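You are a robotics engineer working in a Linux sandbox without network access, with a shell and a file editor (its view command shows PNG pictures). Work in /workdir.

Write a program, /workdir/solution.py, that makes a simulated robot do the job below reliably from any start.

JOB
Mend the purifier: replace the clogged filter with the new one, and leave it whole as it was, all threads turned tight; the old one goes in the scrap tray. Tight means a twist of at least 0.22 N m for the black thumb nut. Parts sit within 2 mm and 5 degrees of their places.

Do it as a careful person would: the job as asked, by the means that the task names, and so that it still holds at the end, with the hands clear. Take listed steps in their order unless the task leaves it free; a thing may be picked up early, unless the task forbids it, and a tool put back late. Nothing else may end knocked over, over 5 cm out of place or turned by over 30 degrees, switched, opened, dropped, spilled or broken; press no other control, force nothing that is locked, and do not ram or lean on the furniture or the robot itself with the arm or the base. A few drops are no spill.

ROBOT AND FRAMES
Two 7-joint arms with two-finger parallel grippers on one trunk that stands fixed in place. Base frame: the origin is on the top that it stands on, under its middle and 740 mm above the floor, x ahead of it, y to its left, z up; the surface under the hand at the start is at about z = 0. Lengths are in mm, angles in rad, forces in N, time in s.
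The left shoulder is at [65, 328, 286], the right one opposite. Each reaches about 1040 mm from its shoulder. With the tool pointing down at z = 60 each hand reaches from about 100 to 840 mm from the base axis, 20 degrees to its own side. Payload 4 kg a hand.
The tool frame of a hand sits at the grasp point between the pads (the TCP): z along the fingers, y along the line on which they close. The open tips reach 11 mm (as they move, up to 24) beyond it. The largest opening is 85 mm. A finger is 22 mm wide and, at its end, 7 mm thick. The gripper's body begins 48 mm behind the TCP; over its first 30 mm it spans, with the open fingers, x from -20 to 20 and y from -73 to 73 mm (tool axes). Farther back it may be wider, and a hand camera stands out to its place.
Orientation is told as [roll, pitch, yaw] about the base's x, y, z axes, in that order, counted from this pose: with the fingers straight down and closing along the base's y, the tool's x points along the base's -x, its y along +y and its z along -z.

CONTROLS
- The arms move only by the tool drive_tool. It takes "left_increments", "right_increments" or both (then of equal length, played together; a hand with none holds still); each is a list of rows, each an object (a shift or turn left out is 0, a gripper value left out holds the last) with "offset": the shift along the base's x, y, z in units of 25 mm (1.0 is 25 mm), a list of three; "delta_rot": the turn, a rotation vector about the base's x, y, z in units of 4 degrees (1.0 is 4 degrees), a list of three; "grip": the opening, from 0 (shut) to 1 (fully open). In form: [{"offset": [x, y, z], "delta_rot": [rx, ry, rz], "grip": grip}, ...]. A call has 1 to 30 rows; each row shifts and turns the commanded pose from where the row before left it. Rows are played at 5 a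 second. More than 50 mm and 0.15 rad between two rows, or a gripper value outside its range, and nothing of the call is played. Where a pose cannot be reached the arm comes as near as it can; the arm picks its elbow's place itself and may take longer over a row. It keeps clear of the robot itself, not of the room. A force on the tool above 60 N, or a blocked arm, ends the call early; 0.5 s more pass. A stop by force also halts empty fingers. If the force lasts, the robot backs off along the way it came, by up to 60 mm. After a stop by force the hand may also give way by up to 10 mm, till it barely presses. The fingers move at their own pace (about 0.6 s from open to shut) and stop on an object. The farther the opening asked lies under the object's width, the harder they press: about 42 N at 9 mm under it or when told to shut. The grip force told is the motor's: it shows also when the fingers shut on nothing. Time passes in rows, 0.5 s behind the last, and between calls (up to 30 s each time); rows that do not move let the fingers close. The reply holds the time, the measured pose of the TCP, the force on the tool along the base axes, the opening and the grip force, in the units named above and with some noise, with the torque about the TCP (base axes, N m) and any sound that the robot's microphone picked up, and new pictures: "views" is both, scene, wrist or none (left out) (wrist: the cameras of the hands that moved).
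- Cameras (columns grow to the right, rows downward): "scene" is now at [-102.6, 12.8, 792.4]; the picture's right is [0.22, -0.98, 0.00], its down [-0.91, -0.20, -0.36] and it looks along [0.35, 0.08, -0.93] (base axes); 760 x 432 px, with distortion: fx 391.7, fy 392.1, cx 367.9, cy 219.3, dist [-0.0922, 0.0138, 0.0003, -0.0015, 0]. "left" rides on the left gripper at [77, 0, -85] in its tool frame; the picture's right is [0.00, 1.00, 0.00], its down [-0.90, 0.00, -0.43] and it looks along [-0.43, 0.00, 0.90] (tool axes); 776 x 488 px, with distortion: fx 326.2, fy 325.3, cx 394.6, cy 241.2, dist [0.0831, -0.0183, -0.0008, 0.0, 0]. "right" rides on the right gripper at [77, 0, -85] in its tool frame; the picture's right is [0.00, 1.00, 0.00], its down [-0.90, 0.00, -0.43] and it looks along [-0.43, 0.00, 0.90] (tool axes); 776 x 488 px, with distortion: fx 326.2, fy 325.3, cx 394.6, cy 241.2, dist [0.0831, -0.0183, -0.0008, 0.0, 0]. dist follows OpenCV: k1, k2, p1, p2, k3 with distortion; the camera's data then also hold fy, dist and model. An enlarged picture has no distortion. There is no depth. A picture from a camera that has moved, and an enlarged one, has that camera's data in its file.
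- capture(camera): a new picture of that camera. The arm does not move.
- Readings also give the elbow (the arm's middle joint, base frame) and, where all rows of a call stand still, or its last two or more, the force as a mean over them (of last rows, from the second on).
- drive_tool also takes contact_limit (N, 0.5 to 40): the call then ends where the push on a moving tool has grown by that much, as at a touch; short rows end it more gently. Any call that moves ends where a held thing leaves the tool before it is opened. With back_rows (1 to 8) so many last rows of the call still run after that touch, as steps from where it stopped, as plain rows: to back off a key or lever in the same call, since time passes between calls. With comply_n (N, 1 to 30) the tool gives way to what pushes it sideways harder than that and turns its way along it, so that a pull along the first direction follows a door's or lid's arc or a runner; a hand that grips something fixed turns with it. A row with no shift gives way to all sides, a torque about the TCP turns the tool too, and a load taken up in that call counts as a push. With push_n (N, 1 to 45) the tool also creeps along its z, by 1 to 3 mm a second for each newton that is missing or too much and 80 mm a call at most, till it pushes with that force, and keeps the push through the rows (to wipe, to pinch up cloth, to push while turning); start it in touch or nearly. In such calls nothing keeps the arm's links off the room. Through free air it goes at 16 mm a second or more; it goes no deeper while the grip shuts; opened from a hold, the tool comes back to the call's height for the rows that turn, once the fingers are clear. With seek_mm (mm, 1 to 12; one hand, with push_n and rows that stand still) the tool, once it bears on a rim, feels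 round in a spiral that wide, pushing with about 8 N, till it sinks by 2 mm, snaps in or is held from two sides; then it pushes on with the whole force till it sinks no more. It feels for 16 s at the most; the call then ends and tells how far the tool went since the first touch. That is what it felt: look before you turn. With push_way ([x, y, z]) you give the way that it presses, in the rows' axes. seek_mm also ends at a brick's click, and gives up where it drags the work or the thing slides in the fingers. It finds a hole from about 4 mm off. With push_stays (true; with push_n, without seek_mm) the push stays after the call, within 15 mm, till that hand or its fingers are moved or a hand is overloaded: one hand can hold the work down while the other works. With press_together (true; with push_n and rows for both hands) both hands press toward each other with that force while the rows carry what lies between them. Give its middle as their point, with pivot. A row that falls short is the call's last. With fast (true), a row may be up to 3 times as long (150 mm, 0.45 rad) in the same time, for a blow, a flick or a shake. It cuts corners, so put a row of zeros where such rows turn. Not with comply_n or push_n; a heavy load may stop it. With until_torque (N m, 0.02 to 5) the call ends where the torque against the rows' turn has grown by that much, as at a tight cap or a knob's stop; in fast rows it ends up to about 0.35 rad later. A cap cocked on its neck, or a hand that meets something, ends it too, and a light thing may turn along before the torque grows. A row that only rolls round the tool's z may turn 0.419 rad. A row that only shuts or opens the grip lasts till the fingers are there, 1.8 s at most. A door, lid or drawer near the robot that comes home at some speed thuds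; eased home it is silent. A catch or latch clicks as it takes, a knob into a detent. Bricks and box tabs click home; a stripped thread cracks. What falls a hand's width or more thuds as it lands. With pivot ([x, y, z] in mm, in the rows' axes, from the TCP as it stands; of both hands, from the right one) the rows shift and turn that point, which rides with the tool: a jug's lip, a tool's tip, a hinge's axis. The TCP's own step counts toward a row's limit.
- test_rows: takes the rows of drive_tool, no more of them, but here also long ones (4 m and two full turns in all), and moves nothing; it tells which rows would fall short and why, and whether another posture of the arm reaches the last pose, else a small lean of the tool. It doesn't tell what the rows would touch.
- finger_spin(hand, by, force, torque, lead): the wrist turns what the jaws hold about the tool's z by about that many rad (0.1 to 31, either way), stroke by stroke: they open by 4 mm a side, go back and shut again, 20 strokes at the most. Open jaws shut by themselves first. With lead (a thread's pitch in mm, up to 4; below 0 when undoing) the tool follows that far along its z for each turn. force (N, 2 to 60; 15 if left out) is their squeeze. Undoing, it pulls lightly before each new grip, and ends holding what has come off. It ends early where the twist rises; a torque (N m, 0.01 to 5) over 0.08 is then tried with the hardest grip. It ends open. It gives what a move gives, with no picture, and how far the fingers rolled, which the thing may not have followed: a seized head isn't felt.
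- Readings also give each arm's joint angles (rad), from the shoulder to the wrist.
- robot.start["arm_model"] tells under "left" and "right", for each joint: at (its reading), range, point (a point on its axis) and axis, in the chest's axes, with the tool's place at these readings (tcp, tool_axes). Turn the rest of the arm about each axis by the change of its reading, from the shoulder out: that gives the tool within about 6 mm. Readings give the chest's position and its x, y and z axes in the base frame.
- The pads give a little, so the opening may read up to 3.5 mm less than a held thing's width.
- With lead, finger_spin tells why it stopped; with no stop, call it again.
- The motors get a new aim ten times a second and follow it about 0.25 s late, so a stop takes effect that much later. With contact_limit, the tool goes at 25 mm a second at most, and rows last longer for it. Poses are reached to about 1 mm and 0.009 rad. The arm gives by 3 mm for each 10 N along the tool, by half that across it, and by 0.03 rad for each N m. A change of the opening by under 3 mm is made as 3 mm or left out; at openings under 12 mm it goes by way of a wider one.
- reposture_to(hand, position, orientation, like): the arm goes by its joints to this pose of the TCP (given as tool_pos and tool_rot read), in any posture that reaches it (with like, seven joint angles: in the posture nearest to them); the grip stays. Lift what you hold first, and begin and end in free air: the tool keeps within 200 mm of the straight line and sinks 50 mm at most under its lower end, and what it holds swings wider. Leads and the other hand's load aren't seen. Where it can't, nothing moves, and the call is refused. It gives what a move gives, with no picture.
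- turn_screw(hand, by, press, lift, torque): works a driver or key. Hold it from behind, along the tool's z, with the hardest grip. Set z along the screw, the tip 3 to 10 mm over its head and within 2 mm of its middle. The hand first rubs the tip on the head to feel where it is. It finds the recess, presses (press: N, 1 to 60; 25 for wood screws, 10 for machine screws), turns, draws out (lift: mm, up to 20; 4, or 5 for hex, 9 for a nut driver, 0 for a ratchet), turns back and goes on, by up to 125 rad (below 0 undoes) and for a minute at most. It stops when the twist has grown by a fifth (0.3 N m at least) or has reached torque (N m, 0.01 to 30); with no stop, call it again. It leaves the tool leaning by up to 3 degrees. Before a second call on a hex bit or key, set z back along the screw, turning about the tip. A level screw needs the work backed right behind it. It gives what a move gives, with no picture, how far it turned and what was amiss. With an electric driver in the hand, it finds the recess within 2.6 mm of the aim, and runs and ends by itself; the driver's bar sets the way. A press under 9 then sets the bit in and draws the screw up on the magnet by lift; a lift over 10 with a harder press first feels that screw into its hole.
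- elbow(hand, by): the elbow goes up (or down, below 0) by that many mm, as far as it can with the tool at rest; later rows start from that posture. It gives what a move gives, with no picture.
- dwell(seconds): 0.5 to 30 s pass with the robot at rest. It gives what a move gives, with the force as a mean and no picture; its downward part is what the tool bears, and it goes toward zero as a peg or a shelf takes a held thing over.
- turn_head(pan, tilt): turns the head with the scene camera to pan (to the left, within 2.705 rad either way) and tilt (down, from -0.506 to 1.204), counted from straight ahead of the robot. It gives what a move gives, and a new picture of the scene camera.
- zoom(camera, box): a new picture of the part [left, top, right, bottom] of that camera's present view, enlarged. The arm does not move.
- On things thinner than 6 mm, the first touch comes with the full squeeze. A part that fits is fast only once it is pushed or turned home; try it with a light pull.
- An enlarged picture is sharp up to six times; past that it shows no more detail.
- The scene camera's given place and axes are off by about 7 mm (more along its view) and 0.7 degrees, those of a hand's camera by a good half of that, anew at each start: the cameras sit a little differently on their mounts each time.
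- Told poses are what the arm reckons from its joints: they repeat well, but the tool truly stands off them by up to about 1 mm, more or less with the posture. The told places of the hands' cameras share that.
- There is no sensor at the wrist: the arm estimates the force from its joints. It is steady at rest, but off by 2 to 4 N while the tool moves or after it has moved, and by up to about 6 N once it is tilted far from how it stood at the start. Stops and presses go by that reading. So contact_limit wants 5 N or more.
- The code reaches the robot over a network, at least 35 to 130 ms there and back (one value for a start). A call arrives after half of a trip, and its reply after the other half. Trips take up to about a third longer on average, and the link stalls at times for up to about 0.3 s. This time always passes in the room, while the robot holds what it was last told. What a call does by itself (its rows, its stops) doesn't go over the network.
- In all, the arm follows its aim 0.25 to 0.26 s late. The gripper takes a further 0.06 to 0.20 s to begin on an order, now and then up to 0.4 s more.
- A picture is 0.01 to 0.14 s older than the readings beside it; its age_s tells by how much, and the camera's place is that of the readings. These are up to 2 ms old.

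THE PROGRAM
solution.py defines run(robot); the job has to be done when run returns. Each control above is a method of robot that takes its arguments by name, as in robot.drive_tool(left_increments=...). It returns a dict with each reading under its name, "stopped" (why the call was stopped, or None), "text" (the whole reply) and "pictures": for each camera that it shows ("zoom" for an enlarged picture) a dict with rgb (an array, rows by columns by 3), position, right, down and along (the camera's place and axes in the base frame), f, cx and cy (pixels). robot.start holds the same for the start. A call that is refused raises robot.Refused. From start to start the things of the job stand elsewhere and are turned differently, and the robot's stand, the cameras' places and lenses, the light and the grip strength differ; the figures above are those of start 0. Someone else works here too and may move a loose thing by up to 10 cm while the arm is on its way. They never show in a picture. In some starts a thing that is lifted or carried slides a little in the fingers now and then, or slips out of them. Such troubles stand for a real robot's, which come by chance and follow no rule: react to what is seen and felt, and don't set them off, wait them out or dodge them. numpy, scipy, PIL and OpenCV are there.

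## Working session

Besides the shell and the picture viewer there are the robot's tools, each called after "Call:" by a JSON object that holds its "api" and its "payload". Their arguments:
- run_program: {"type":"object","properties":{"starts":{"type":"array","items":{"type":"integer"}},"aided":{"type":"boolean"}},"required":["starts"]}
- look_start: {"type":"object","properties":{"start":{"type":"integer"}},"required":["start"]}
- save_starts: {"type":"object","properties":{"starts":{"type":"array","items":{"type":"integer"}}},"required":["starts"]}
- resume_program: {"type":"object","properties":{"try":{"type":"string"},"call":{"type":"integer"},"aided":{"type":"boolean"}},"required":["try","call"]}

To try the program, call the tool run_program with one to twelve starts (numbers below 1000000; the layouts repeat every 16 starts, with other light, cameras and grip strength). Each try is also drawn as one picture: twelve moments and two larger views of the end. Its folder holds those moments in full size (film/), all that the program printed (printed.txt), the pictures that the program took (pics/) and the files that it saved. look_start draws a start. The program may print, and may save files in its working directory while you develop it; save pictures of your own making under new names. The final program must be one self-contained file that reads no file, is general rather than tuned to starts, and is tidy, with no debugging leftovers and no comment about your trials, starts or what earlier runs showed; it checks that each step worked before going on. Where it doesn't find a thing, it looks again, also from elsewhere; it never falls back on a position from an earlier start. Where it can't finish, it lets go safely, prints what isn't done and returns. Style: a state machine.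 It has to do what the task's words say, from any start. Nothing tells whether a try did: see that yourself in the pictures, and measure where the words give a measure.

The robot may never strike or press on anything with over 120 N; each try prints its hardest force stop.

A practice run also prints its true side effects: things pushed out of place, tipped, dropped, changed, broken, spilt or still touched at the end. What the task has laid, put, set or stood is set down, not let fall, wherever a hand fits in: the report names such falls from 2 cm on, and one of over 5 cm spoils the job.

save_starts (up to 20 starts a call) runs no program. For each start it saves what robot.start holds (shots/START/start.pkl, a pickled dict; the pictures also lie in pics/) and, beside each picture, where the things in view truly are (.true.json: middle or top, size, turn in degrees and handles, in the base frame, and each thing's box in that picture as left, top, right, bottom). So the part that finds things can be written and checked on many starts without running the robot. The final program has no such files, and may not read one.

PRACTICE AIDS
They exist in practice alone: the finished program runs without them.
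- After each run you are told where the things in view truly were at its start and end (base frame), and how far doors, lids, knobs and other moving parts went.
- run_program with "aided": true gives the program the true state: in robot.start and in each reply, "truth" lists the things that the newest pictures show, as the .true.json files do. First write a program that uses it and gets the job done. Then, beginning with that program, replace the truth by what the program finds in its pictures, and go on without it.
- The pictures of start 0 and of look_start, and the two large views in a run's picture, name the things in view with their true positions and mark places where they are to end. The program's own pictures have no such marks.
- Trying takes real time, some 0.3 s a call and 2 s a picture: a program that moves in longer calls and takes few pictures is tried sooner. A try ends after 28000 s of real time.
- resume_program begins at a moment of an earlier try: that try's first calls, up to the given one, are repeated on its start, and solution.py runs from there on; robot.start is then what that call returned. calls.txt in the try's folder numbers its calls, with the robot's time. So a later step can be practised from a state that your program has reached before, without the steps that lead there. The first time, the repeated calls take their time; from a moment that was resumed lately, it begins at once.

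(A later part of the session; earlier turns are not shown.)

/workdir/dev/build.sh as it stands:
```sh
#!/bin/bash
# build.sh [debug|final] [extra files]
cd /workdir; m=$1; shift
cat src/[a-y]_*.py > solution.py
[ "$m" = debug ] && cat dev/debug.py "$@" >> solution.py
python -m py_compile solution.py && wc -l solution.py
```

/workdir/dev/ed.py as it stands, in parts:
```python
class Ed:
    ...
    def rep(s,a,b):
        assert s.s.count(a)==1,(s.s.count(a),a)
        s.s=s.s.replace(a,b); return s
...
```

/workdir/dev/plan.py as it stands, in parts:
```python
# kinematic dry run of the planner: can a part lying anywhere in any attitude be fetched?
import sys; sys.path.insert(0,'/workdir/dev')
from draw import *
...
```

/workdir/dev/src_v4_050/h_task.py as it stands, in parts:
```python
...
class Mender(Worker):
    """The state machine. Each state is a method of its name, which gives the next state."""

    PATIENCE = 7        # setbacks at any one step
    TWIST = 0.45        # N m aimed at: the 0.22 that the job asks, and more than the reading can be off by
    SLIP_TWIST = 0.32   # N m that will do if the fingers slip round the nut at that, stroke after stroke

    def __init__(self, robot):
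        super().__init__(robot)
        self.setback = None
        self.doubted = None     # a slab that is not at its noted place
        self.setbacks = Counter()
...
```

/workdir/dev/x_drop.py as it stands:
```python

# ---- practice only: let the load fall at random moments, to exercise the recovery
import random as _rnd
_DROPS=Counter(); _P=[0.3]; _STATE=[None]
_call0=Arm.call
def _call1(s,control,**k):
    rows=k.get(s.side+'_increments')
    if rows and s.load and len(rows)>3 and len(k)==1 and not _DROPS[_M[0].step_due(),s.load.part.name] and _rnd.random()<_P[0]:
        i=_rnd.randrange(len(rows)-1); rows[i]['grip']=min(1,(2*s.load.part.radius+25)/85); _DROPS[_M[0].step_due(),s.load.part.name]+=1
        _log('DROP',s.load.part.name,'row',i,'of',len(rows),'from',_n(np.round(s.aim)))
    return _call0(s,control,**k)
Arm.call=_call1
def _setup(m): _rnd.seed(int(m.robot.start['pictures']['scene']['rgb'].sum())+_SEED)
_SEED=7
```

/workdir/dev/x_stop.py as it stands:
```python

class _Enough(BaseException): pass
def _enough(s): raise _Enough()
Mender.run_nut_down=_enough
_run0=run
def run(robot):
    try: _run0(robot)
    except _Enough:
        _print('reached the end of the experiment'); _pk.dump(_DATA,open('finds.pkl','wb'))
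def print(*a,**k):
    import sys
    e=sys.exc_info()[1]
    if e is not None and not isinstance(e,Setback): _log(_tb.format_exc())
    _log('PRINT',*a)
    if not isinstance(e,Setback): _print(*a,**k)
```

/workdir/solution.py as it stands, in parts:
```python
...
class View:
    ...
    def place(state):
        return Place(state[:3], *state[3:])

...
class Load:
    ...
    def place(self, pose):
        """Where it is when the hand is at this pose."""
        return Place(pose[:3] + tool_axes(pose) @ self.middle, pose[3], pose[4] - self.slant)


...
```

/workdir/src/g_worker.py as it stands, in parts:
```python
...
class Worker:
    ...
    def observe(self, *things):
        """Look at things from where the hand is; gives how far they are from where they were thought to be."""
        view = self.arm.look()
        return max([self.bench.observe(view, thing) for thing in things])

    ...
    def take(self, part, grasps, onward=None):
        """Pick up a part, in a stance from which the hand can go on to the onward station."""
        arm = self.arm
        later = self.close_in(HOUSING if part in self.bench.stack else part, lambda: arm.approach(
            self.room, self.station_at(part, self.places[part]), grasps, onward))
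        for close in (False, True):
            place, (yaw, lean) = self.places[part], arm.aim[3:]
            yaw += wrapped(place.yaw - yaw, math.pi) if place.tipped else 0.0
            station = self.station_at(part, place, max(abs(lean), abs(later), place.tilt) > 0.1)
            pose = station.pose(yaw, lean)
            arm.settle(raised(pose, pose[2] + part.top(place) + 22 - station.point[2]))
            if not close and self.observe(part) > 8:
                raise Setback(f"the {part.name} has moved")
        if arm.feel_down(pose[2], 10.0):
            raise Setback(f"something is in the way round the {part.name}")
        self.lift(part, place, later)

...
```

```bash
cd /workdir; dev/build.sh final >/dev/null; for x in "053_start1014 G" "054_start237 O" "055_start1019 G" "056_start1010 G"; do set -- $x; echo "## $1"; grep -v "test ok" runs/$1/log.txt | grep -B1 -A4 "push_n=6" | sed "s/capt .*\($2\[[^]]*\][^ ]*\).*/\1/; s/ q7.*//" | grep -v "^[0-9]* t[0-9]* drive_ . [0-9]*r \[" | cut -c1-130; grep -B7 "PRINT.*not in sight" runs/$1/log.txt | grep "capt\|PRINT\|drive" | sed "s/capt .*\($2\[[^]]*\][^ ]*\).*/\1/; s/ F \[.*//"| cut -c1-100; done
```

```text
## 053_start1014
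21 t798 drive_ r 15r contact_limit=6.0 [303.2 -110 79.8] [0 -0.18 -0.54] F [-0.7 0.2 0.9] Mz 0.14 gap 51.5
22 t802 drive_ r 13r push_n=6.0 push_way=[0, 0, -1] [287.1 -150.1 81.4] [0.01 -0.18 -0.54] F [0.1 0.5 6.3] Mz -0.1 gap 46.8
24 G[286 -143]z-14y59TILT90
   FIND filter guard r16 [286.1 -142.9 35] yaw 149 tilt 90 sup 0.76 n1 err [0.1 0.1 0] 0.2s
   RES observe 7.81
31 t813 drive_ r 5r [286.5 -144 96.1] [-0 -0 2.61]
32 t814 drive_ r 1r [287 -142.8 97.4] [-0 -0 2.61]
33 t815 drive_ r 1r [287.9 -142.9 98.3] [-0 -0 2.61]
34 t816 drive_ r 1r [286.7 -142.9 98.4] [-0 -0 2.61]
35 G[286 -143]z-14y59TILT90
PRINT Setback while trying to put the guard back: the filter guard is not in sight
54 t851 drive_ r 5r [286.6 -143.7 97.4] [-0 -0 2.6]
55 t852 drive_ r 1r [286.7 -142.5 98.8] [-0 -0 2.6]
56 t852 drive_ r 1r [287.8 -143.6 98.7] [-0 -0 2.6]
57 t853 drive_ r 1r [287.3 -143 97.9] [-0 -0 2.6]
58 G[286 -143]z-14y59TILT90
PRINT Setback while trying to put the guard back: the filter guard is not in sight
## 054_start237
18 t432 drive_ l 13r contact_limit=6.0 [161.4 -25.7 69.3] [-0 0 3.08] F [-0.1 -0.3 5.2] Mz 0.18 gap 37.2
19 t433 drive_ l 13r push_n=6.0 push_way=[0, 0, -1] [161.4 -25.8 68.2] [-0 0 3.08] F [0 -0.5 4] Mz 0.18 gap 40.1
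21 O[158 -26]z-6y87TILT90
   FIND clogged filter r16 none err None 0.0s
   FIND clogged filter r130 [156.8 -25.3 28] yaw -3 tilt 90 sup 0.87 n3 err [-1.2 0.7 0] 0.8s
--
28 t446 drive_ l 13r contact_limit=6.0 [160.7 -25.7 69.6] [0 0.18 -0.06] F [0.1 -0.9 1.7] Mz 0.04 gap 39.5
29 t450 drive_ l 13r push_n=6.0 push_way=[0, 0, -1] [206.1 -26.1 70] [0 0.18 -0.06] F [-1.1 -0.9 6] Mz 0.03 gap 40.1
31 O[197 -27]z-6y89TILT90
   FIND clogged filter r16 [196.7 -26.2 28] yaw -1 tilt 90 sup 0.83 n1 err [-0.3 0.8 0] 0.2s
   RES observe 6.21
--
36 t456 drive_ l 13r contact_limit=6.0 [197.2 -26.4 68.2] [0 0 -0.01] F [0.2 -0.4 2] Mz 0.14 gap 39.5
37 t459 drive_ l 13r push_n=6.0 push_way=[0, 0, -1] [242.6 -26.8 67.5] [-0 0 -0.01] F [-1.3 -1.7 7.1] Mz 0.17 gap 40.1
39 O[242 -30]z-7y90TILT90
   FIND clogged filter r16 [241.5 -29 28] yaw -1 tilt 90 sup 0.95 n2 err [-0.5 1 0] 0.2s
   RES observe 3.29
## 055_start1019
31 t732 drive_ r 3r [335.4 180.6 114.6] [0 0.85 3.08]
32 t733 drive_ r 3r [336.1 180.3 80.9] [0 0.85 3.08]
33 t734 drive_ r 1r [334.7 180.3 82.1] [0 0.85 3.08]
34 t735 drive_ r 1r [333.5 179.4 82.1] [0 0.85 3.08]
35 G[338 178]z0y-93TILT180
PRINT Setback while trying to put the guard back: the filter guard is not in sight
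## 056_start1010
18 t591 drive_ r 15r contact_limit=6.0 [318.9 -25.9 80.7] [-0 0.18 -2.17] F [0.5 -0.1 0.8] Mz -0.06 gap 49.1
19 t594 drive_ r 13r push_n=6.0 push_way=[0, 0, -1] [278.1 -41.4 80.1] [0 0.19 -2.17] F [-0.4 -2.1 5.9] Mz -0.05 gap 49.9
21 G[242 -75]z0y-175TILT180
   FIND filter guard r16 none err None 0.0s
   FIND filter guard r130 none err None 1.6s
17 t589 drive_ r 4r [318.9 -25.8 105.1] [-0 0.18 -2.17]
18 t591 drive_ r 15r contact_limit=6.0 [318.9 -25.9 80.7] [-0 0.18 -2.17]
19 t594 drive_ r 13r push_n=6.0 push_way=[0, 0, -1] [278.1 -41.4 80.1] [0 0.19 -2.17]
20 t596 drive_ r 5r [276.5 -42.8 162.3] [0 0.18 -2.17]
21 G[242 -75]z0y-175TILT180
PRINT Setback while trying to put the guard back: the filter guard is not in sight
```

```bash
cd /workdir; grep "push_n=6" runs/054_start237/log.txt | head -1 | cut -c150-400; grep -B3 "push_n=6" runs/054_start237/log.txt | head -3 | cut -c1-330; grep -B4 -A3 "slipped" runs/055_start1019/log.txt | cut -c1-220
```

```text
 in row 2 (left hand): the held thing left the tool; the commanded pose is now the measured one 
   RES observe 0.74
17 t430 drive_ l 4r [160.9 -25.4 93.6] [-0 0 3.08] F [-0.5 -1.2 0.5] Mz 0.1 gap 39.5 q7 -0.9 E [58 130 656]   
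18 t432 drive_ l 13r contact_limit=6.0 [161.4 -25.7 69.3] [-0 0 3.08] F [-0.1 -0.3 5.2] Mz 0.18 gap 37.2 q7 -0.9 E [65 111 645]  STOP stopped in row 8 (left hand): the force on the tool changed by as much as was asked; the commanded pose now lies on the row's line, as far along as th 
95 t824 drive_ r 16r contact_limit=10.0 [99.2 -185.9 39.3] [0 -0.72 -0.27] F [-0.5 -0.3 3.7] Mz 0.45 gap 85.1 q7 -0.4 E [-66 -50 574]   
96 t825 drive_ r 1r [99.6 -185.9 39.8] [0 -0.72 -0.27] F [-1.1 -0.8 3.1] Mz 0.29 gap 69.2 q7 -0.4 E [-66 -51 575]   
97 t827 drive_ r 4r [99.6 -186.9 124.2] [0 -0.72 -0.27] F [-1.3 -1.2 2.8] Mz 0.26 gap 69.5 q7 -0.1 E [4 -136 655]   
98 t828 drive_ r 3r [99.6 -185.8 129.2] [0 -0.72 -0.27] F [-0.6 -1.1 2.5] Mz 0.13 gap 0.0 q7 -0.1 E [7 -142 658]  STOP stopped in row 1 (right hand): the held thing left the tool; the commanded pose is now the measured o
PRINT Setback while trying to put the guard back: the filter guard has slipped out of the fingers
===== recover ['new filter']
99 t829 drive_ r 1r [99.6 -186 129.3] [0 -0.72 -0.27] F [-0.6 -1 2.4] Mz 0.24 gap 12.0 q7 -0.1 E [7 -142 658]   
100   test ok
```

```bash
cd /workdir; python - <<'EOF'
import sys; sys.path.insert(0,'/workdir/dev')
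from ed import Ed
with Ed('src/g_worker.py') as e:
    e.rep("if not close and self.observe(part) > 8:","if not close and place.upright and self.observe(part) > 8:")
with Ed('src/h_task.py') as e:
    e.rep("PATIENCE = 7        # setbacks","PATIENCE = 12       # setbacks")
EOF
awk 'length>115' src/*.py; dev/build.sh final; cp solution.py dev/solution_057.py; md5sum solution.py; diff dev/solution_050.py solution.py | grep -c '^[<>]'
```

```text
1898 solution.py
cca0907d02ec00e5586d6672c250616c  solution.py
52
```

Call:
{"api": "run_program", "payload": {"starts": [2004,2021,2038,2055,2072,2089,2106,2123,2140,2157,2174,2191]}}

```text
start 2004: the program ran to its end; ended at 716 s after 264 calls; force stops 0; side effects: none; picture: runs/057_start2004/film.png
truly, at the start (base frame, mm): blue purifier housing middle [226.0, 103.0, 51.0], turned -87.0 degrees; new filter middle [87.0, 199.0, 20.0], turned -90.0 degrees; steel filter guard middle [226.0, 103.0, 62.0], turned -87.0 degrees; black thumb nut middle [226.0, 103.0, 99.0], turned -87.0 degrees; clogged filter middle [226.0, 103.0, 54.0], turned -87.0 degrees; scrap top [181.0, -81.0, 4.0], turned -88.0 degrees; leaflet middle [460.0, 107.0, 133.0], turned -87.0 degrees; leaflet middle [466.0, 720.0, 133.0], turned -90.0 degrees; scrap tray middle [181.0, -81.0, 18.0], turned -88.0 degrees; small white push button middle [303.0, 480.0, 18.0], turned -90.0 degrees; blue push button middle [228.0, 515.0, 18.0], turned -90.0 degrees; yellow push button middle [228.0, 445.0, 18.0], turned -90.0 degrees
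truly, at the end (base frame, mm): blue purifier housing middle [227.0, 103.0, 51.0], turned -87.0 degrees; new filter middle [228.0, 104.0, 54.0], turned -91.0 degrees; steel filter guard middle [228.0, 104.0, 62.0], turned -87.0 degrees; black thumb nut middle [227.0, 103.0, 99.0], turned 154.0 degrees; clogged filter middle [182.0, -81.0, 24.0], turned -57.0 degrees; scrap top [181.0, -81.0, 4.0], turned -88.0 degrees; leaflet middle [460.0, 107.0, 133.0], turned -87.0 degrees; scrap tray middle [181.0, -81.0, 18.0], turned -88.0 degrees; yellow push button middle [228.0, 445.0, 18.0], turned -90.0 degrees
The thumb nut took a twist of about 0.48 N m.
The purifier is mended.

start 2021: the program ran to its end; ended at 686 s after 225 calls; force stops 0; side effects: none; picture: runs/057_start2021/film.png
truly, at the start (base frame, mm): blue purifier housing middle [252.0, 55.0, 51.0], turned -82.0 degrees; new filter middle [193.0, 205.0, 20.0], turned 17.0 degrees; steel filter guard middle [252.0, 55.0, 62.0], turned -82.0 degrees; black thumb nut middle [252.0, 55.0, 99.0], turned -82.0 degrees; clogged filter middle [252.0, 55.0, 54.0], turned -82.0 degrees; scrap top [68.0, -171.0, 4.0], turned -81.0 degrees; leaflet middle [440.0, 53.0, 133.0], turned -90.0 degrees; small white push button middle [303.0, 480.0, 18.0], turned -90.0 degrees; leaflet middle [467.0, 720.0, 133.0], turned -90.0 degrees; yellow push button middle [228.0, 445.0, 18.0], turned -90.0 degrees; blue push button middle [228.0, 515.0, 18.0], turned -90.0 degrees; scrap tray middle [68.0, -171.0, 18.0], turned -81.0 degrees
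truly, at the end (base frame, mm): blue purifier housing middle [247.0, 53.0, 51.0], turned -85.0 degrees; new filter middle [247.0, 53.0, 54.0], turned 15.0 degrees; steel filter guard middle [247.0, 53.0, 62.0], turned -86.0 degrees; black thumb nut middle [247.0, 53.0, 99.0], turned 160.0 degrees; clogged filter middle [67.0, -172.0, 24.0], turned -94.0 degrees; scrap top [68.0, -171.0, 4.0], turned -81.0 degrees; leaflet middle [440.0, 53.0, 133.0], turned -90.0 degrees; scrap tray middle [68.0, -171.0, 18.0], turned -81.0 degrees
The thumb nut took a twist of about 0.54 N m.
The purifier is mended.

start 2038: the program ran to its end; ended at 705 s after 251 calls; force stops 0; side effects: none; picture: runs/057_start2038/film.png
truly, at the start (base frame, mm): blue purifier housing middle [206.0, 57.0, 51.0], turned -122.0 degrees; new filter middle [49.0, 184.0, 20.0], turned 122.0 degrees; steel filter guard middle [206.0, 57.0, 62.0], turned -122.0 degrees; black thumb nut middle [206.0, 57.0, 99.0], turned -122.0 degrees; clogged filter middle [206.0, 57.0, 54.0], turned -122.0 degrees; scrap top [82.0, -166.0, 4.0], turned -76.0 degrees; leaflet middle [444.0, 141.0, 133.0], turned -100.0 degrees; small white push button middle [303.0, 480.0, 18.0], turned -90.0 degrees; leaflet middle [467.0, 720.0, 133.0], turned -90.0 degrees; yellow push button middle [228.0, 445.0, 18.0], turned -90.0 degrees; scrap tray middle [82.0, -166.0, 18.0], turned -76.0 degrees
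truly, at the end (base frame, mm): blue purifier housing middle [207.0, 57.0, 51.0], turned -123.0 degrees; new filter middle [207.0, 57.0, 54.0], turned 118.0 degrees; steel filter guard middle [207.0, 57.0, 62.0], turned -124.0 degrees; black thumb nut middle [207.0, 57.0, 99.0], turned 165.0 degrees; clogged filter middle [82.0, -166.0, 24.0], turned -122.0 degrees; scrap top [82.0, -166.0, 4.0], turned -76.0 degrees; leaflet middle [444.0, 141.0, 133.0], turned -100.0 degrees; scrap tray middle [82.0, -166.0, 18.0], turned -76.0 degrees
Setback while trying to put the new filter on: the new filter has moved
The thumb nut took a twist of about 0.45 N m.
The purifier is mended.

start 2055: the program ran to its end; ended at 706 s after 252 calls; force stops 0; side effects: none; picture: runs/057_start2055/film.png
truly, at the start (base frame, mm): blue purifier housing middle [203.0, 77.0, 51.0], turned -117.0 degrees; new filter middle [69.0, 236.0, 20.0], turned 166.0 degrees; steel filter guard middle [203.0, 77.0, 62.0], turned -117.0 degrees; black thumb nut middle [203.0, 77.0, 99.0], turned -117.0 degrees; clogged filter middle [203.0, 77.0, 54.0], turned -117.0 degrees; scrap top [129.0, -114.0, 4.0], turned -95.0 degrees; leaflet middle [408.0, -4.0, 133.0], turned -90.0 degrees; small white push button middle [303.0, 480.0, 18.0], turned -90.0 degrees; scrap tray middle [129.0, -114.0, 18.0], turned -95.0 degrees; leaflet middle [466.0, 720.0, 133.0], turned -90.0 degrees; yellow push button middle [228.0, 445.0, 18.0], turned -90.0 degrees; blue push button middle [228.0, 515.0, 18.0], turned -90.0 degrees
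truly, at the end (base frame, mm): blue purifier housing middle [204.0, 77.0, 51.0], turned -118.0 degrees; new filter middle [203.0, 78.0, 54.0], turned 166.0 degrees; steel filter guard middle [204.0, 77.0, 62.0], turned -119.0 degrees; black thumb nut middle [204.0, 77.0, 99.0], turned -175.0 degrees; clogged filter middle [129.0, -115.0, 24.0], turned -132.0 degrees; scrap top [129.0, -114.0, 4.0], turned -95.0 degrees; leaflet middle [408.0, -4.0, 133.0], turned -90.0 degrees; scrap tray middle [129.0, -114.0, 18.0], turned -95.0 degrees; yellow push button middle [228.0, 445.0, 18.0], turned -90.0 degrees
The thumb nut took a twist of about 0.47 N m.
The purifier is mended.

start 2072: the program ran to its end; ended at 703 s after 260 calls; force stops 0; side effects: none; picture: runs/057_start2072/film.png
truly, at the start (base frame, mm): blue purifier housing middle [149.0, 144.0, 51.0], turned -88.0 degrees; new filter middle [271.0, 244.0, 20.0], turned 75.0 degrees; steel filter guard middle [149.0, 144.0, 62.0], turned -88.0 degrees; black thumb nut middle [149.0, 144.0, 99.0], turned -88.0 degrees; scrap top [134.0, -131.0, 4.0], turned -86.0 degrees; leaflet middle [396.0, -51.0, 133.0], turned -82.0 degrees; leaflet middle [466.0, 720.0, 133.0], turned -90.0 degrees; small white push button middle [303.0, 480.0, 18.0], turned -90.0 degrees; blue push button middle [228.0, 515.0, 18.0], turned -90.0 degrees; yellow push button middle [228.0, 445.0, 18.0], turned -90.0 degrees; wooden controller case middle [178.0, 720.0, 29.0], turned -90.0 degrees; scrap tray middle [134.0, -131.0, 18.0], turned -86.0 degrees
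truly, at the end (base frame, mm): blue purifier housing middle [149.0, 144.0, 51.0], turned -88.0 degrees; new filter middle [150.0, 145.0, 54.0], turned 75.0 degrees; steel filter guard middle [150.0, 145.0, 62.0], turned -88.0 degrees; black thumb nut middle [149.0, 144.0, 99.0], turned 123.0 degrees; clogged filter middle [133.0, -131.0, 24.0], turned -103.0 degrees; scrap top [134.0, -131.0, 4.0], turned -86.0 degrees; leaflet middle [396.0, -51.0, 133.0], turned -82.0 degrees; scrap tray middle [134.0, -131.0, 18.0], turned -86.0 degrees; yellow push button middle [228.0, 445.0, 18.0], turned -90.0 degrees; small white push button middle [303.0, 480.0, 18.0], turned -90.0 degrees
The thumb nut took a twist of about 0.52 N m.
The purifier is mended.

start 2089: the program ran to its end; ended at 757 s after 267 calls; force stops 0; side effects: none; picture: runs/057_start2089/film.png
truly, at the start (base frame, mm): blue purifier housing middle [212.0, 95.0, 51.0], turned -96.0 degrees; new filter middle [83.0, 226.0, 20.0], turned 76.0 degrees; steel filter guard middle [212.0, 95.0, 62.0], turned -96.0 degrees; black thumb nut middle [212.0, 95.0, 99.0], turned -96.0 degrees; clogged filter middle [212.0, 95.0, 54.0], turned -96.0 degrees; scrap top [146.0, -150.0, 4.0], turned -112.0 degrees; leaflet middle [426.0, -55.0, 133.0], turned -99.0 degrees; small white push button middle [303.0, 480.0, 18.0], turned -90.0 degrees; scrap tray middle [146.0, -150.0, 18.0], turned -112.0 degrees; leaflet middle [467.0, 720.0, 133.0], turned -90.0 degrees; yellow push button middle [228.0, 445.0, 18.0], turned -90.0 degrees; blue push button middle [228.0, 515.0, 18.0], turned -90.0 degrees
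truly, at the end (base frame, mm): blue purifier housing middle [215.0, 93.0, 51.0], turned -98.0 degrees; new filter middle [215.0, 93.0, 54.0], turned 75.0 degrees; steel filter guard middle [215.0, 93.0, 62.0], turned -96.0 degrees; black thumb nut middle [215.0, 93.0, 99.0], turned 139.0 degrees; clogged filter middle [145.0, -150.0, 24.0], turned -97.0 degrees; scrap top [146.0, -150.0, 4.0], turned -112.0 degrees; leaflet middle [426.0, -55.0, 133.0], turned -99.0 degrees; scrap tray middle [146.0, -150.0, 18.0], turned -112.0 degrees; yellow push button middle [228.0, 445.0, 18.0], turned -90.0 degrees
Setback while trying to take the guard off: the filter guard has slipped out of the fingers
The thumb nut took a twist of about 0.46 N m.
The purifier is mended.

start 2106: the program ran to its end; ended at 730 s after 262 calls; force stops 0; side effects: none; picture: runs/057_start2106/film.png
truly, at the start (base frame, mm): blue purifier housing middle [178.0, -104.0, 51.0], turned 69.0 degrees; new filter middle [183.0, -265.0, 20.0], turned 94.0 degrees; steel filter guard middle [178.0, -104.0, 62.0], turned 69.0 degrees; black thumb nut middle [178.0, -104.0, 99.0], turned 69.0 degrees; clogged filter middle [178.0, -104.0, 54.0], turned 69.0 degrees; scrap top [11.0, -148.0, 4.0], turned 83.0 degrees; red push button middle [102.0, -565.0, 18.0], turned 90.0 degrees
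truly, at the end (base frame, mm): blue purifier housing middle [179.0, -104.0, 51.0], turned 69.0 degrees; new filter middle [179.0, -104.0, 54.0], turned 94.0 degrees; steel filter guard middle [179.0, -105.0, 62.0], turned -87.0 degrees; black thumb nut middle [179.0, -104.0, 99.0], turned 5.0 degrees; clogged filter middle [11.0, -149.0, 24.0], turned 160.0 degrees; scrap top [11.0, -148.0, 4.0], turned 83.0 degrees; scrap tray middle [11.0, -148.0, 18.0], turned 83.0 degrees; leaflet middle [-190.0, -142.0, 133.0], turned 96.0 degrees
Setback while trying to take the guard off: the filter guard has slipped out of the fingers
The thumb nut took a twist of about 0.46 N m.
The purifier is mended.

start 2123: the program ran to its end; ended at 753 s after 285 calls; force stops 0; side effects: none; picture: runs/057_start2123/film.png
truly, at the start (base frame, mm): blue purifier housing middle [181.0, 37.0, 51.0], turned -88.0 degrees; new filter middle [63.0, 115.0, 20.0], turned -10.0 degrees; steel filter guard middle [181.0, 37.0, 62.0], turned -88.0 degrees; black thumb nut middle [181.0, 37.0, 99.0], turned -88.0 degrees; scrap top [239.0, -166.0, 4.0], turned -74.0 degrees; leaflet middle [469.0, 135.0, 133.0], turned -94.0 degrees; small white push button middle [303.0, 480.0, 18.0], turned -90.0 degrees; scrap tray middle [239.0, -166.0, 18.0], turned -74.0 degrees; yellow push button middle [228.0, 445.0, 18.0], turned -90.0 degrees; leaflet middle [466.0, 720.0, 133.0], turned -90.0 degrees
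truly, at the end (base frame, mm): blue purifier housing middle [182.0, 37.0, 51.0], turned -88.0 degrees; steel filter guard middle [182.0, 37.0, 62.0], turned -84.0 degrees; black thumb nut middle [182.0, 37.0, 99.0], turned 154.0 degrees; clogged filter middle [239.0, -167.0, 24.0], turned -88.0 degrees; scrap top [239.0, -166.0, 4.0], turned -74.0 degrees; scrap tray middle [239.0, -166.0, 18.0], turned -74.0 degrees; leaflet middle [469.0, 135.0, 133.0], turned -94.0 degrees
Setback while trying to take the guard off: the filter guard has slipped out of the fingers
Setback while trying to put the guard back: the filter guard has slipped out of the fingers
The thumb nut took a twist of about 0.55 N m.
The purifier is mended.

start 2140: the program ran to its end; ended at 706 s after 238 calls; force stops 0; side effects: none; picture: runs/057_start2140/film.png
truly, at the start (base frame, mm): blue purifier housing middle [170.0, 53.0, 51.0], turned -43.0 degrees; new filter middle [170.0, 216.0, 20.0], turned 176.0 degrees; steel filter guard middle [170.0, 53.0, 62.0], turned -43.0 degrees; black thumb nut middle [170.0, 53.0, 99.0], turned -43.0 degrees; clogged filter middle [170.0, 53.0, 54.0], turned -43.0 degrees; scrap top [126.0, -172.0, 4.0], turned -112.0 degrees; leaflet middle [372.0, -61.0, 133.0], turned -90.0 degrees; small white push button middle [303.0, 480.0, 18.0], turned -90.0 degrees; scrap tray middle [126.0, -172.0, 18.0], turned -112.0 degrees; yellow push button middle [228.0, 445.0, 18.0], turned -90.0 degrees; blue push button middle [228.0, 515.0, 18.0], turned -90.0 degrees
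truly, at the end (base frame, mm): blue purifier housing middle [170.0, 54.0, 51.0], turned -43.0 degrees; new filter middle [170.0, 53.0, 54.0], turned 176.0 degrees; steel filter guard middle [170.0, 53.0, 62.0], turned -43.0 degrees; black thumb nut middle [170.0, 54.0, 99.0], turned -173.0 degrees; clogged filter middle [126.0, -172.0, 24.0], turned -74.0 degrees; scrap top [126.0, -172.0, 4.0], turned -112.0 degrees; leaflet middle [372.0, -61.0, 133.0], turned -90.0 degrees; scrap tray middle [126.0, -172.0, 18.0], turned -112.0 degrees
The thumb nut took a twist of about 0.48 N m.
The purifier is mended.

start 2157: the program ran to its end; ended at 682 s after 243 calls; force stops 0; side effects: none; picture: runs/057_start2157/film.png
truly, at the start (base frame, mm): blue purifier housing middle [159.0, -130.0, 51.0], turned 100.0 degrees; new filter middle [6.0, -201.0, 20.0], turned -140.0 degrees; steel filter guard middle [159.0, -130.0, 62.0], turned 100.0 degrees; black thumb nut middle [159.0, -130.0, 99.0], turned 100.0 degrees; scrap top [93.0, 137.0, 4.0], turned 87.0 degrees
truly, at the end (base frame, mm): blue purifier housing middle [161.0, -131.0, 51.0], turned 100.0 degrees; new filter middle [160.0, -131.0, 54.0], turned -140.0 degrees; steel filter guard middle [160.0, -131.0, 62.0], turned 101.0 degrees; black thumb nut middle [161.0, -131.0, 99.0], turned 48.0 degrees; clogged filter middle [95.0, 136.0, 24.0], turned 100.0 degrees; scrap top [93.0, 137.0, 4.0], turned 87.0 degrees; scrap tray middle [93.0, 137.0, 18.0], turned 87.0 degrees; leaflet middle [-182.0, -189.0, 133.0], turned 82.0 degrees
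Setback while trying to put the guard back: the filter guard has moved
The thumb nut took a twist of about 0.47 N m.
The purifier is mended.

start 2174: the program ran to its end; ended at 713 s after 251 calls; force stops 0; side effects: none; picture: runs/057_start2174/film.png
truly, at the start (base frame, mm): blue purifier housing middle [77.0, -160.0, 51.0], turned 90.0 degrees; new filter middle [160.0, -322.0, 20.0], turned -120.0 degrees; steel filter guard middle [77.0, -160.0, 62.0], turned 90.0 degrees; black thumb nut middle [77.0, -160.0, 99.0], turned 90.0 degrees; scrap top [166.0, 52.0, 4.0], turned 122.0 degrees
truly, at the end (base frame, mm): blue purifier housing middle [75.0, -160.0, 51.0], turned 89.0 degrees; new filter middle [76.0, -160.0, 54.0], turned -121.0 degrees; steel filter guard middle [76.0, -160.0, 62.0], turned 88.0 degrees; black thumb nut middle [75.0, -160.0, 99.0], turned 53.0 degrees; clogged filter middle [167.0, 50.0, 24.0], turned 90.0 degrees; scrap top [166.0, 52.0, 4.0], turned 122.0 degrees; scrap tray middle [166.0, 52.0, 18.0], turned 122.0 degrees; leaflet middle [-210.0, -56.0, 133.0], turned 88.0 degrees; yellow push button middle [22.0, -495.0, 18.0], turned 90.0 degrees
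The thumb nut took a twist of about 0.45 N m.
The purifier is mended.

start 2191: the program ran to its end; ended at 1106 s after 250 calls; force stops 0; side effects: none; picture: runs/057_start2191/film.png
truly, at the start (base frame, mm): blue purifier housing middle [72.0, 187.0, 51.0], turned -111.0 degrees; new filter middle [228.0, 146.0, 20.0], turned -20.0 degrees; steel filter guard middle [72.0, 187.0, 62.0], turned -111.0 degrees; black thumb nut middle [72.0, 187.0, 99.0], turned -111.0 degrees; scrap top [137.0, -24.0, 4.0], turned 82.0 degrees; leaflet middle [461.0, 107.0, 133.0], turned -110.0 degrees; leaflet middle [467.0, 720.0, 133.0], turned -90.0 degrees; small white push button middle [303.0, 480.0, 18.0], turned -90.0 degrees; blue push button middle [228.0, 515.0, 18.0], turned -90.0 degrees; yellow push button middle [228.0, 445.0, 18.0], turned -90.0 degrees; scrap tray middle [137.0, -24.0, 18.0], turned 82.0 degrees; wooden controller case middle [178.0, 720.0, 29.0], turned -90.0 degrees
truly, at the end (base frame, mm): blue purifier housing middle [75.0, 190.0, 51.0], turned -113.0 degrees; steel filter guard middle [75.0, 190.0, 62.0], turned -113.0 degrees; black thumb nut middle [75.0, 190.0, 99.0], turned -77.0 degrees; clogged filter middle [138.0, -24.0, 24.0], turned -97.0 degrees; scrap top [137.0, -24.0, 4.0], turned 82.0 degrees; scrap tray middle [137.0, -24.0, 18.0], turned 82.0 degrees; red push button middle [68.0, 445.0, 18.0], turned -90.0 degrees; blue push button middle [148.0, 445.0, 18.0], turned -90.0 degrees; yellow push button middle [68.0, 515.0, 18.0], turned -90.0 degrees; red push button middle [148.0, 515.0, 18.0], turned -90.0 degrees; leaflet middle [461.0, 107.0, 133.0], turned -110.0 degrees;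 blue push button middle [228.0, 515.0, 18.0], turned -90.0 degrees
The thumb nut took a twist of about 0.47 N m.
The purifier is mended.
```

```bash
cd /workdir; sed -e "s/if rows and s.load and len(rows)>3/if rows and s.load and s.load.part in (GUARD,NUT) and len(rows)>3/; s/_P=\[0.3\]/_P=[0.4]/" dev/x_drop.py > dev/x_drop2.py; dev/build.sh debug dev/x_drop2.py dev/x_stop.py
```

```text
2006 solution.py
```

Call:
{"api": "run_program", "payload": {"starts": [3008,3009,3011,3012,3013,3014,3015,3016,3021,3023], "aided": true}}

```text
start 3008: the program ran to its end; ended at 727 s after 357 calls; force stops 0; side effects: none; picture: runs/058_start3008/film.png
truly, at the start (base frame, mm): blue purifier housing middle [230.0, 61.0, 51.0], turned -73.0 degrees; new filter middle [209.0, 206.0, 20.0], turned 58.0 degrees; steel filter guard middle [230.0, 61.0, 62.0], turned -73.0 degrees; black thumb nut middle [230.0, 61.0, 99.0], turned -73.0 degrees; clogged filter middle [230.0, 61.0, 54.0], turned -73.0 degrees; scrap top [225.0, -160.0, 4.0], turned -54.0 degrees; leaflet middle [462.0, -80.0, 133.0], turned -82.0 degrees; small white push button middle [303.0, 480.0, 18.0], turned -90.0 degrees; leaflet middle [467.0, 720.0, 133.0], turned -90.0 degrees; scrap tray middle [225.0, -160.0, 18.0], turned -54.0 degrees; yellow push button middle [228.0, 445.0, 18.0], turned -90.0 degrees; blue push button middle [228.0, 515.0, 18.0], turned -90.0 degrees
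truly, at the end (base frame, mm): blue purifier housing middle [233.0, 62.0, 51.0], turned -73.0 degrees; new filter middle [233.0, 61.0, 54.0], turned 58.0 degrees; steel filter guard middle [233.0, 62.0, 62.0], turned -73.0 degrees; black thumb nut middle [233.0, 62.0, 107.0], turned 2.0 degrees; clogged filter middle [226.0, -160.0, 24.0], turned -79.0 degrees; scrap top [226.0, -160.0, 4.0], turned -54.0 degrees; scrap tray middle [226.0, -160.0, 18.0], turned -54.0 degrees; leaflet middle [462.0, -80.0, 133.0], turned -82.0 degrees; yellow push button middle [228.0, 445.0, 18.0], turned -90.0 degrees; small white push button middle [303.0, 480.0, 18.0], turned -90.0 degrees
reached the end of the experiment

start 3009: the program ran to its end; ended at 553 s after 252 calls; force stops 0; side effects: none; picture: runs/058_start3009/film.png
truly, at the start (base frame, mm): blue purifier housing middle [182.0, 70.0, 51.0], turned -107.0 degrees; new filter middle [86.0, 211.0, 20.0], turned -39.0 degrees; steel filter guard middle [182.0, 70.0, 62.0], turned -107.0 degrees; black thumb nut middle [182.0, 70.0, 99.0], turned -107.0 degrees; scrap top [151.0, -155.0, 4.0], turned -107.0 degrees; leaflet middle [453.0, 84.0, 133.0], turned -74.0 degrees; small white push button middle [303.0, 530.0, 18.0], turned -90.0 degrees; yellow push button middle [228.0, 495.0, 18.0], turned -90.0 degrees; blue push button middle [228.0, 565.0, 18.0], turned -90.0 degrees; leaflet middle [467.0, 770.0, 133.0], turned -90.0 degrees; scrap tray middle [151.0, -155.0, 18.0], turned -107.0 degrees
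truly, at the end (base frame, mm): blue purifier housing middle [182.0, 70.0, 51.0], turned -106.0 degrees; steel filter guard middle [182.0, 70.0, 62.0], turned 107.0 degrees; black thumb nut middle [182.0, 70.0, 107.0], turned -156.0 degrees; clogged filter middle [150.0, -155.0, 24.0], turned -156.0 degrees; scrap top [151.0, -155.0, 4.0], turned -107.0 degrees; leaflet middle [453.0, 84.0, 133.0], turned -74.0 degrees; scrap tray middle [151.0, -155.0, 18.0], turned -107.0 degrees
reached the end of the experiment

start 3011: the program ran to its end; ended at 771 s after 329 calls; force stops 0; side effects: none; picture: runs/058_start3011/film.png
truly, at the start (base frame, mm): blue purifier housing middle [160.0, 16.0, 51.0], turned -97.0 degrees; new filter middle [59.0, 190.0, 20.0], turned 125.0 degrees; steel filter guard middle [160.0, 16.0, 62.0], turned -97.0 degrees; black thumb nut middle [160.0, 16.0, 99.0], turned -97.0 degrees; scrap top [203.0, -193.0, 4.0], turned -84.0 degrees; leaflet middle [413.0, 155.0, 133.0], turned -103.0 degrees; scrap tray middle [203.0, -193.0, 18.0], turned -84.0 degrees; small white push button middle [303.0, 480.0, 18.0], turned -90.0 degrees
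truly, at the end (base frame, mm): blue purifier housing middle [159.0, 16.0, 51.0], turned -97.0 degrees; new filter middle [59.0, 190.0, 20.0], turned 125.0 degrees; steel filter guard middle [157.0, 14.0, 69.0], turned -94.0 degrees; black thumb nut middle [203.0, 154.0, 18.0], turned -173.0 degrees; clogged filter middle [159.0, 16.0, 54.0], turned -97.0 degrees; scrap top [203.0, -193.0, 4.0], turned -84.0 degrees; scrap tray middle [203.0, -193.0, 18.0], turned -84.0 degrees; leaflet middle [413.0, 155.0, 133.0], turned -103.0 degrees
Not done: take the guard off; put the clogged filter in the scrap tray; put the new filter on; put the guard back; put the thumb nut back; run the thumb nut down its thread; turn the thumb nut tight

start 3012: the program ran to its end; ended at 1132 s after 571 calls; force stops 0; side effects: none; picture: runs/058_start3012/film.png
truly, at the start (base frame, mm): blue purifier housing middle [226.0, 103.0, 51.0], turned -87.0 degrees; new filter middle [87.0, 199.0, 20.0], turned -90.0 degrees; steel filter guard middle [226.0, 103.0, 62.0], turned -87.0 degrees; black thumb nut middle [226.0, 103.0, 99.0], turned -87.0 degrees; clogged filter middle [226.0, 103.0, 54.0], turned -87.0 degrees; scrap top [181.0, -81.0, 4.0], turned -88.0 degrees; leaflet middle [460.0, 107.0, 133.0], turned -87.0 degrees; small white push button middle [303.0, 480.0, 18.0], turned -90.0 degrees; leaflet middle [467.0, 720.0, 133.0], turned -90.0 degrees; scrap tray middle [181.0, -81.0, 18.0], turned -88.0 degrees; yellow push button middle [228.0, 445.0, 18.0], turned -90.0 degrees; blue push button middle [228.0, 515.0, 18.0], turned -90.0 degrees
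truly, at the end (base frame, mm): blue purifier housing middle [228.0, 103.0, 51.0], turned -87.0 degrees; new filter middle [227.0, 103.0, 54.0], turned -90.0 degrees; steel filter guard middle [228.0, 103.0, 62.0], turned 178.0 degrees; black thumb nut middle [228.0, 103.0, 107.0], turned -5.0 degrees; clogged filter middle [172.0, -84.0, 24.0], turned -86.0 degrees; scrap top [170.0, -86.0, 4.0], turned -85.0 degrees; leaflet middle [464.0, 108.0, 133.0], turned -86.0 degrees; scrap tray middle [170.0, -86.0, 18.0], turned -85.0 degrees; yellow push button middle [228.0, 445.0, 18.0], turned -90.0 degrees; small white push button middle [303.0, 480.0, 18.0], turned -90.0 degrees
reached the end of the experiment

start 3013: the program ran to its end; ended at 697 s after 334 calls; force stops 0; side effects: none; picture: runs/058_start3013/film.png
truly, at the start (base frame, mm): blue purifier housing middle [252.0, 55.0, 51.0], turned -82.0 degrees; new filter middle [193.0, 205.0, 20.0], turned 17.0 degrees; steel filter guard middle [252.0, 55.0, 62.0], turned -82.0 degrees; black thumb nut middle [252.0, 55.0, 99.0], turned -82.0 degrees; clogged filter middle [252.0, 55.0, 54.0], turned -82.0 degrees; scrap top [68.0, -171.0, 4.0], turned -81.0 degrees; leaflet middle [440.0, 53.0, 133.0], turned -90.0 degrees; small white push button middle [303.0, 480.0, 18.0], turned -90.0 degrees; yellow push button middle [228.0, 445.0, 18.0], turned -90.0 degrees; scrap tray middle [68.0, -171.0, 18.0], turned -81.0 degrees
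truly, at the end (base frame, mm): blue purifier housing middle [252.0, 55.0, 51.0], turned -82.0 degrees; new filter middle [253.0, 54.0, 54.0], turned 17.0 degrees; steel filter guard middle [253.0, 54.0, 62.0], turned 157.0 degrees; black thumb nut middle [252.0, 55.0, 107.0], turned -41.0 degrees; clogged filter middle [68.0, -171.0, 24.0], turned 158.0 degrees; scrap top [68.0, -171.0, 4.0], turned -81.0 degrees; leaflet middle [440.0, 53.0, 133.0], turned -90.0 degrees; scrap tray middle [68.0, -171.0, 18.0], turned -81.0 degrees; yellow push button middle [228.0, 445.0, 18.0], turned -90.0 degrees
reached the end of the experiment

start 3014: the program ran to its end; ended at 577 s after 251 calls; force stops 0; side effects: none; picture: runs/058_start3014/film.png
truly, at the start (base frame, mm): blue purifier housing middle [206.0, 57.0, 51.0], turned -122.0 degrees; new filter middle [49.0, 184.0, 20.0], turned 122.0 degrees; steel filter guard middle [206.0, 57.0, 62.0], turned -122.0 degrees; black thumb nut middle [206.0, 57.0, 99.0], turned -122.0 degrees; clogged filter middle [206.0, 57.0, 54.0], turned -122.0 degrees; scrap top [82.0, -166.0, 4.0], turned -76.0 degrees; leaflet middle [444.0, 141.0, 133.0], turned -100.0 degrees; small white push button middle [303.0, 480.0, 18.0], turned -90.0 degrees; yellow push button middle [228.0, 445.0, 18.0], turned -90.0 degrees; blue push button middle [228.0, 515.0, 18.0], turned -90.0 degrees; leaflet middle [467.0, 720.0, 133.0], turned -90.0 degrees
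truly, at the end (base frame, mm): blue purifier housing middle [205.0, 57.0, 51.0], turned -122.0 degrees; new filter middle [205.0, 57.0, 54.0], turned 127.0 degrees; steel filter guard middle [204.0, 57.0, 62.0], turned -123.0 degrees; black thumb nut middle [205.0, 57.0, 107.0], turned -164.0 degrees; clogged filter middle [83.0, -166.0, 24.0], turned -129.0 degrees; scrap top [82.0, -166.0, 4.0], turned -76.0 degrees; leaflet middle [444.0, 141.0, 133.0], turned -100.0 degrees; scrap tray middle [82.0, -166.0, 18.0], turned -76.0 degrees; yellow push button middle [228.0, 445.0, 18.0], turned -90.0 degrees
reached the end of the experiment

start 3015: the program ran to its end; ended at 971 s after 517 calls; force stops 0; side effects: none; picture: runs/058_start3015/film.png
truly, at the start (base frame, mm): blue purifier housing middle [203.0, 77.0, 51.0], turned -117.0 degrees; new filter middle [69.0, 236.0, 20.0], turned 166.0 degrees; steel filter guard middle [203.0, 77.0, 62.0], turned -117.0 degrees; black thumb nut middle [203.0, 77.0, 99.0], turned -117.0 degrees; clogged filter middle [203.0, 77.0, 54.0], turned -117.0 degrees; scrap top [129.0, -114.0, 4.0], turned -95.0 degrees; leaflet middle [408.0, -4.0, 133.0], turned -90.0 degrees; leaflet middle [466.0, 720.0, 133.0], turned -90.0 degrees; small white push button middle [303.0, 480.0, 18.0], turned -90.0 degrees; scrap tray middle [129.0, -114.0, 18.0], turned -95.0 degrees; yellow push button middle [228.0, 445.0, 18.0], turned -90.0 degrees; blue push button middle [228.0, 515.0, 18.0], turned -90.0 degrees
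truly, at the end (base frame, mm): blue purifier housing middle [204.0, 77.0, 51.0], turned -117.0 degrees; new filter middle [204.0, 77.0, 54.0], turned 165.0 degrees; steel filter guard middle [204.0, 76.0, 62.0], turned -79.0 degrees; black thumb nut middle [204.0, 77.0, 107.0], turned -151.0 degrees; clogged filter middle [129.0, -114.0, 24.0], turned -162.0 degrees; scrap top [129.0, -114.0, 4.0], turned -95.0 degrees; leaflet middle [408.0, -4.0, 133.0], turned -90.0 degrees; scrap tray middle [129.0, -114.0, 18.0], turned -95.0 degrees; yellow push button middle [228.0, 445.0, 18.0], turned -90.0 degrees; blue push button middle [148.0, 445.0, 18.0], turned -90.0 degrees; small white push button middle [303.0, 480.0, 18.0], turned -90.0 degrees
reached the end of the experiment

start 3016: the program ran to its end; ended at 888 s after 442 calls; force stops 0; side effects: none; picture: runs/058_start3016/film.png
truly, at the start (base frame, mm): blue purifier housing middle [149.0, 144.0, 51.0], turned -88.0 degrees; new filter middle [271.0, 244.0, 20.0], turned 75.0 degrees; steel filter guard middle [149.0, 144.0, 62.0], turned -88.0 degrees; black thumb nut middle [149.0, 144.0, 99.0], turned -88.0 degrees; clogged filter middle [149.0, 144.0, 54.0], turned -88.0 degrees; scrap top [134.0, -131.0, 4.0], turned -86.0 degrees; leaflet middle [396.0, -51.0, 133.0], turned -82.0 degrees; small white push button middle [303.0, 480.0, 18.0], turned -90.0 degrees; leaflet middle [466.0, 720.0, 133.0], turned -90.0 degrees; yellow push button middle [228.0, 445.0, 18.0], turned -90.0 degrees; blue push button middle [228.0, 515.0, 18.0], turned -90.0 degrees; scrap tray middle [134.0, -131.0, 18.0], turned -86.0 degrees; wooden controller case middle [178.0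, 720.0, 29.0], turned -90.0 degrees; yellow push button middle [68.0, 515.0, 18.0], turned -90.0 degrees
truly, at the end (base frame, mm): blue purifier housing middle [151.0, 144.0, 51.0], turned -88.0 degrees; new filter middle [151.0, 144.0, 54.0], turned 73.0 degrees; steel filter guard middle [151.0, 144.0, 62.0], turned 154.0 degrees; black thumb nut middle [151.0, 144.0, 107.0], turned 121.0 degrees; clogged filter middle [134.0, -132.0, 24.0], turned -88.0 degrees; scrap top [134.0, -133.0, 4.0], turned -86.0 degrees; leaflet middle [396.0, -51.0, 133.0], turned -82.0 degrees; scrap tray middle [134.0, -133.0, 18.0], turned -86.0 degrees; yellow push button middle [228.0, 445.0, 18.0], turned -90.0 degrees; small white push button middle [303.0, 480.0, 18.0], turned -90.0 degrees; blue push button middle [228.0, 515.0, 18.0], turned -90.0 degrees; yellow push button middle [68.0, 515.0, 18.0], turned -90.0 degrees
reached the end of the experiment

start 3021: the program ran to its end; ended at 1003 s after 535 calls; force stops 0; side effects: none; picture: runs/058_start3021/film.png
truly, at the start (base frame, mm): blue purifier housing middle [159.0, -130.0, 51.0], turned 100.0 degrees; new filter middle [6.0, -201.0, 20.0], turned -140.0 degrees; steel filter guard middle [159.0, -130.0, 62.0], turned 100.0 degrees; black thumb nut middle [159.0, -130.0, 99.0], turned 100.0 degrees; clogged filter middle [159.0, -130.0, 54.0], turned 100.0 degrees; scrap top [93.0, 137.0, 4.0], turned 87.0 degrees
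truly, at the end (base frame, mm): blue purifier housing middle [160.0, -130.0, 51.0], turned 101.0 degrees; new filter middle [160.0, -131.0, 54.0], turned -139.0 degrees; steel filter guard middle [159.0, -131.0, 62.0], turned 113.0 degrees; black thumb nut middle [160.0, -130.0, 107.0], turned -19.0 degrees; clogged filter middle [91.0, 137.0, 24.0], turned -155.0 degrees; scrap top [93.0, 137.0, 4.0], turned 87.0 degrees; scrap tray middle [93.0, 137.0, 18.0], turned 87.0 degrees; leaflet middle [-182.0, -189.0, 133.0], turned 82.0 degrees; red push button middle [182.0, -495.0, 18.0], turned 90.0 degrees; blue push button middle [102.0, -495.0, 18.0], turned 90.0 degrees; yellow push button middle [22.0, -495.0, 18.0], turned 90.0 degrees
reached the end of the experiment

start 3023: the program ran to its end; ended at 729 s after 256 calls; force stops 0; side effects: none; picture: runs/058_start3023/film.png
truly, at the start (base frame, mm): blue purifier housing middle [72.0, 187.0, 51.0], turned -111.0 degrees; new filter middle [228.0, 146.0, 20.0], turned -20.0 degrees; steel filter guard middle [72.0, 187.0, 62.0], turned -111.0 degrees; black thumb nut middle [72.0, 187.0, 99.0], turned -111.0 degrees; scrap top [137.0, -24.0, 4.0], turned 82.0 degrees; leaflet middle [461.0, 107.0, 133.0], turned -110.0 degrees; small white push button middle [303.0, 480.0, 18.0], turned -90.0 degrees; leaflet middle [467.0, 720.0, 133.0], turned -90.0 degrees; blue push button middle [228.0, 515.0, 18.0], turned -90.0 degrees; yellow push button middle [228.0, 445.0, 18.0], turned -90.0 degrees; scrap tray middle [137.0, -24.0, 18.0], turned 82.0 degrees; wooden controller case middle [178.0, 720.0, 29.0], turned -90.0 degrees; yellow push button middle [68.0, 515.0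, 18.0], turned -90.0 degrees
truly, at the end (base frame, mm): blue purifier housing middle [74.0, 188.0, 51.0], turned -112.0 degrees; new filter middle [74.0, 188.0, 54.0], turned -16.0 degrees; steel filter guard middle [74.0, 188.0, 62.0], turned 113.0 degrees; black thumb nut middle [74.0, 188.0, 107.0], turned -38.0 degrees; clogged filter middle [138.0, -24.0, 24.0], turned -112.0 degrees; scrap top [137.0, -24.0, 4.0], turned 82.0 degrees; scrap tray middle [137.0, -24.0, 18.0], turned 82.0 degrees; red push button middle [68.0, 445.0, 18.0], turned -90.0 degrees; yellow push button middle [228.0, 445.0, 18.0], turned -90.0 degrees; yellow push button middle [68.0, 515.0, 18.0], turned -90.0 degrees; blue push button middle [228.0, 515.0, 18.0], turned -90.0 degrees; leaflet middle [461.0, 107.0, 133.0], turned -110.0 degrees; small white push button middle [303.0, 480.0, 18.0], turned -90.0 degrees
reached the end of the experiment
```

```bash
cd /workdir; dev/build.sh final; md5sum solution.py; for d in runs/058_start*; do echo "$d drops $(grep -c DROP $d/log.txt) setbacks $(grep -c 'PRINT Setback' $d/log.txt) drags $(grep -c 'push_n=6' $d/log.txt) tracebacks $(grep -c Traceback $d/log.txt)"; done
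```

```text
1898 solution.py
cca0907d02ec00e5586d6672c250616c  solution.py
runs/058_start3008 drops 3 setbacks 4 drags 0 tracebacks 0
runs/058_start3009 drops 3 setbacks 4 drags 0 tracebacks 0
runs/058_start3011 drops 2 setbacks 13 drags 0 tracebacks 0
runs/058_start3012 drops 3 setbacks 6 drags 0 tracebacks 0
runs/058_start3013 drops 3 setbacks 4 drags 1 tracebacks 0
runs/058_start3014 drops 3 setbacks 3 drags 0 tracebacks 0
runs/058_start3015 drops 4 setbacks 8 drags 0 tracebacks 0
runs/058_start3016 drops 3 setbacks 3 drags 0 tracebacks 0
runs/058_start3021 drops 4 setbacks 8 drags 1 tracebacks 0
runs/058_start3023 drops 3 setbacks 3 drags 0 tracebacks 0
```

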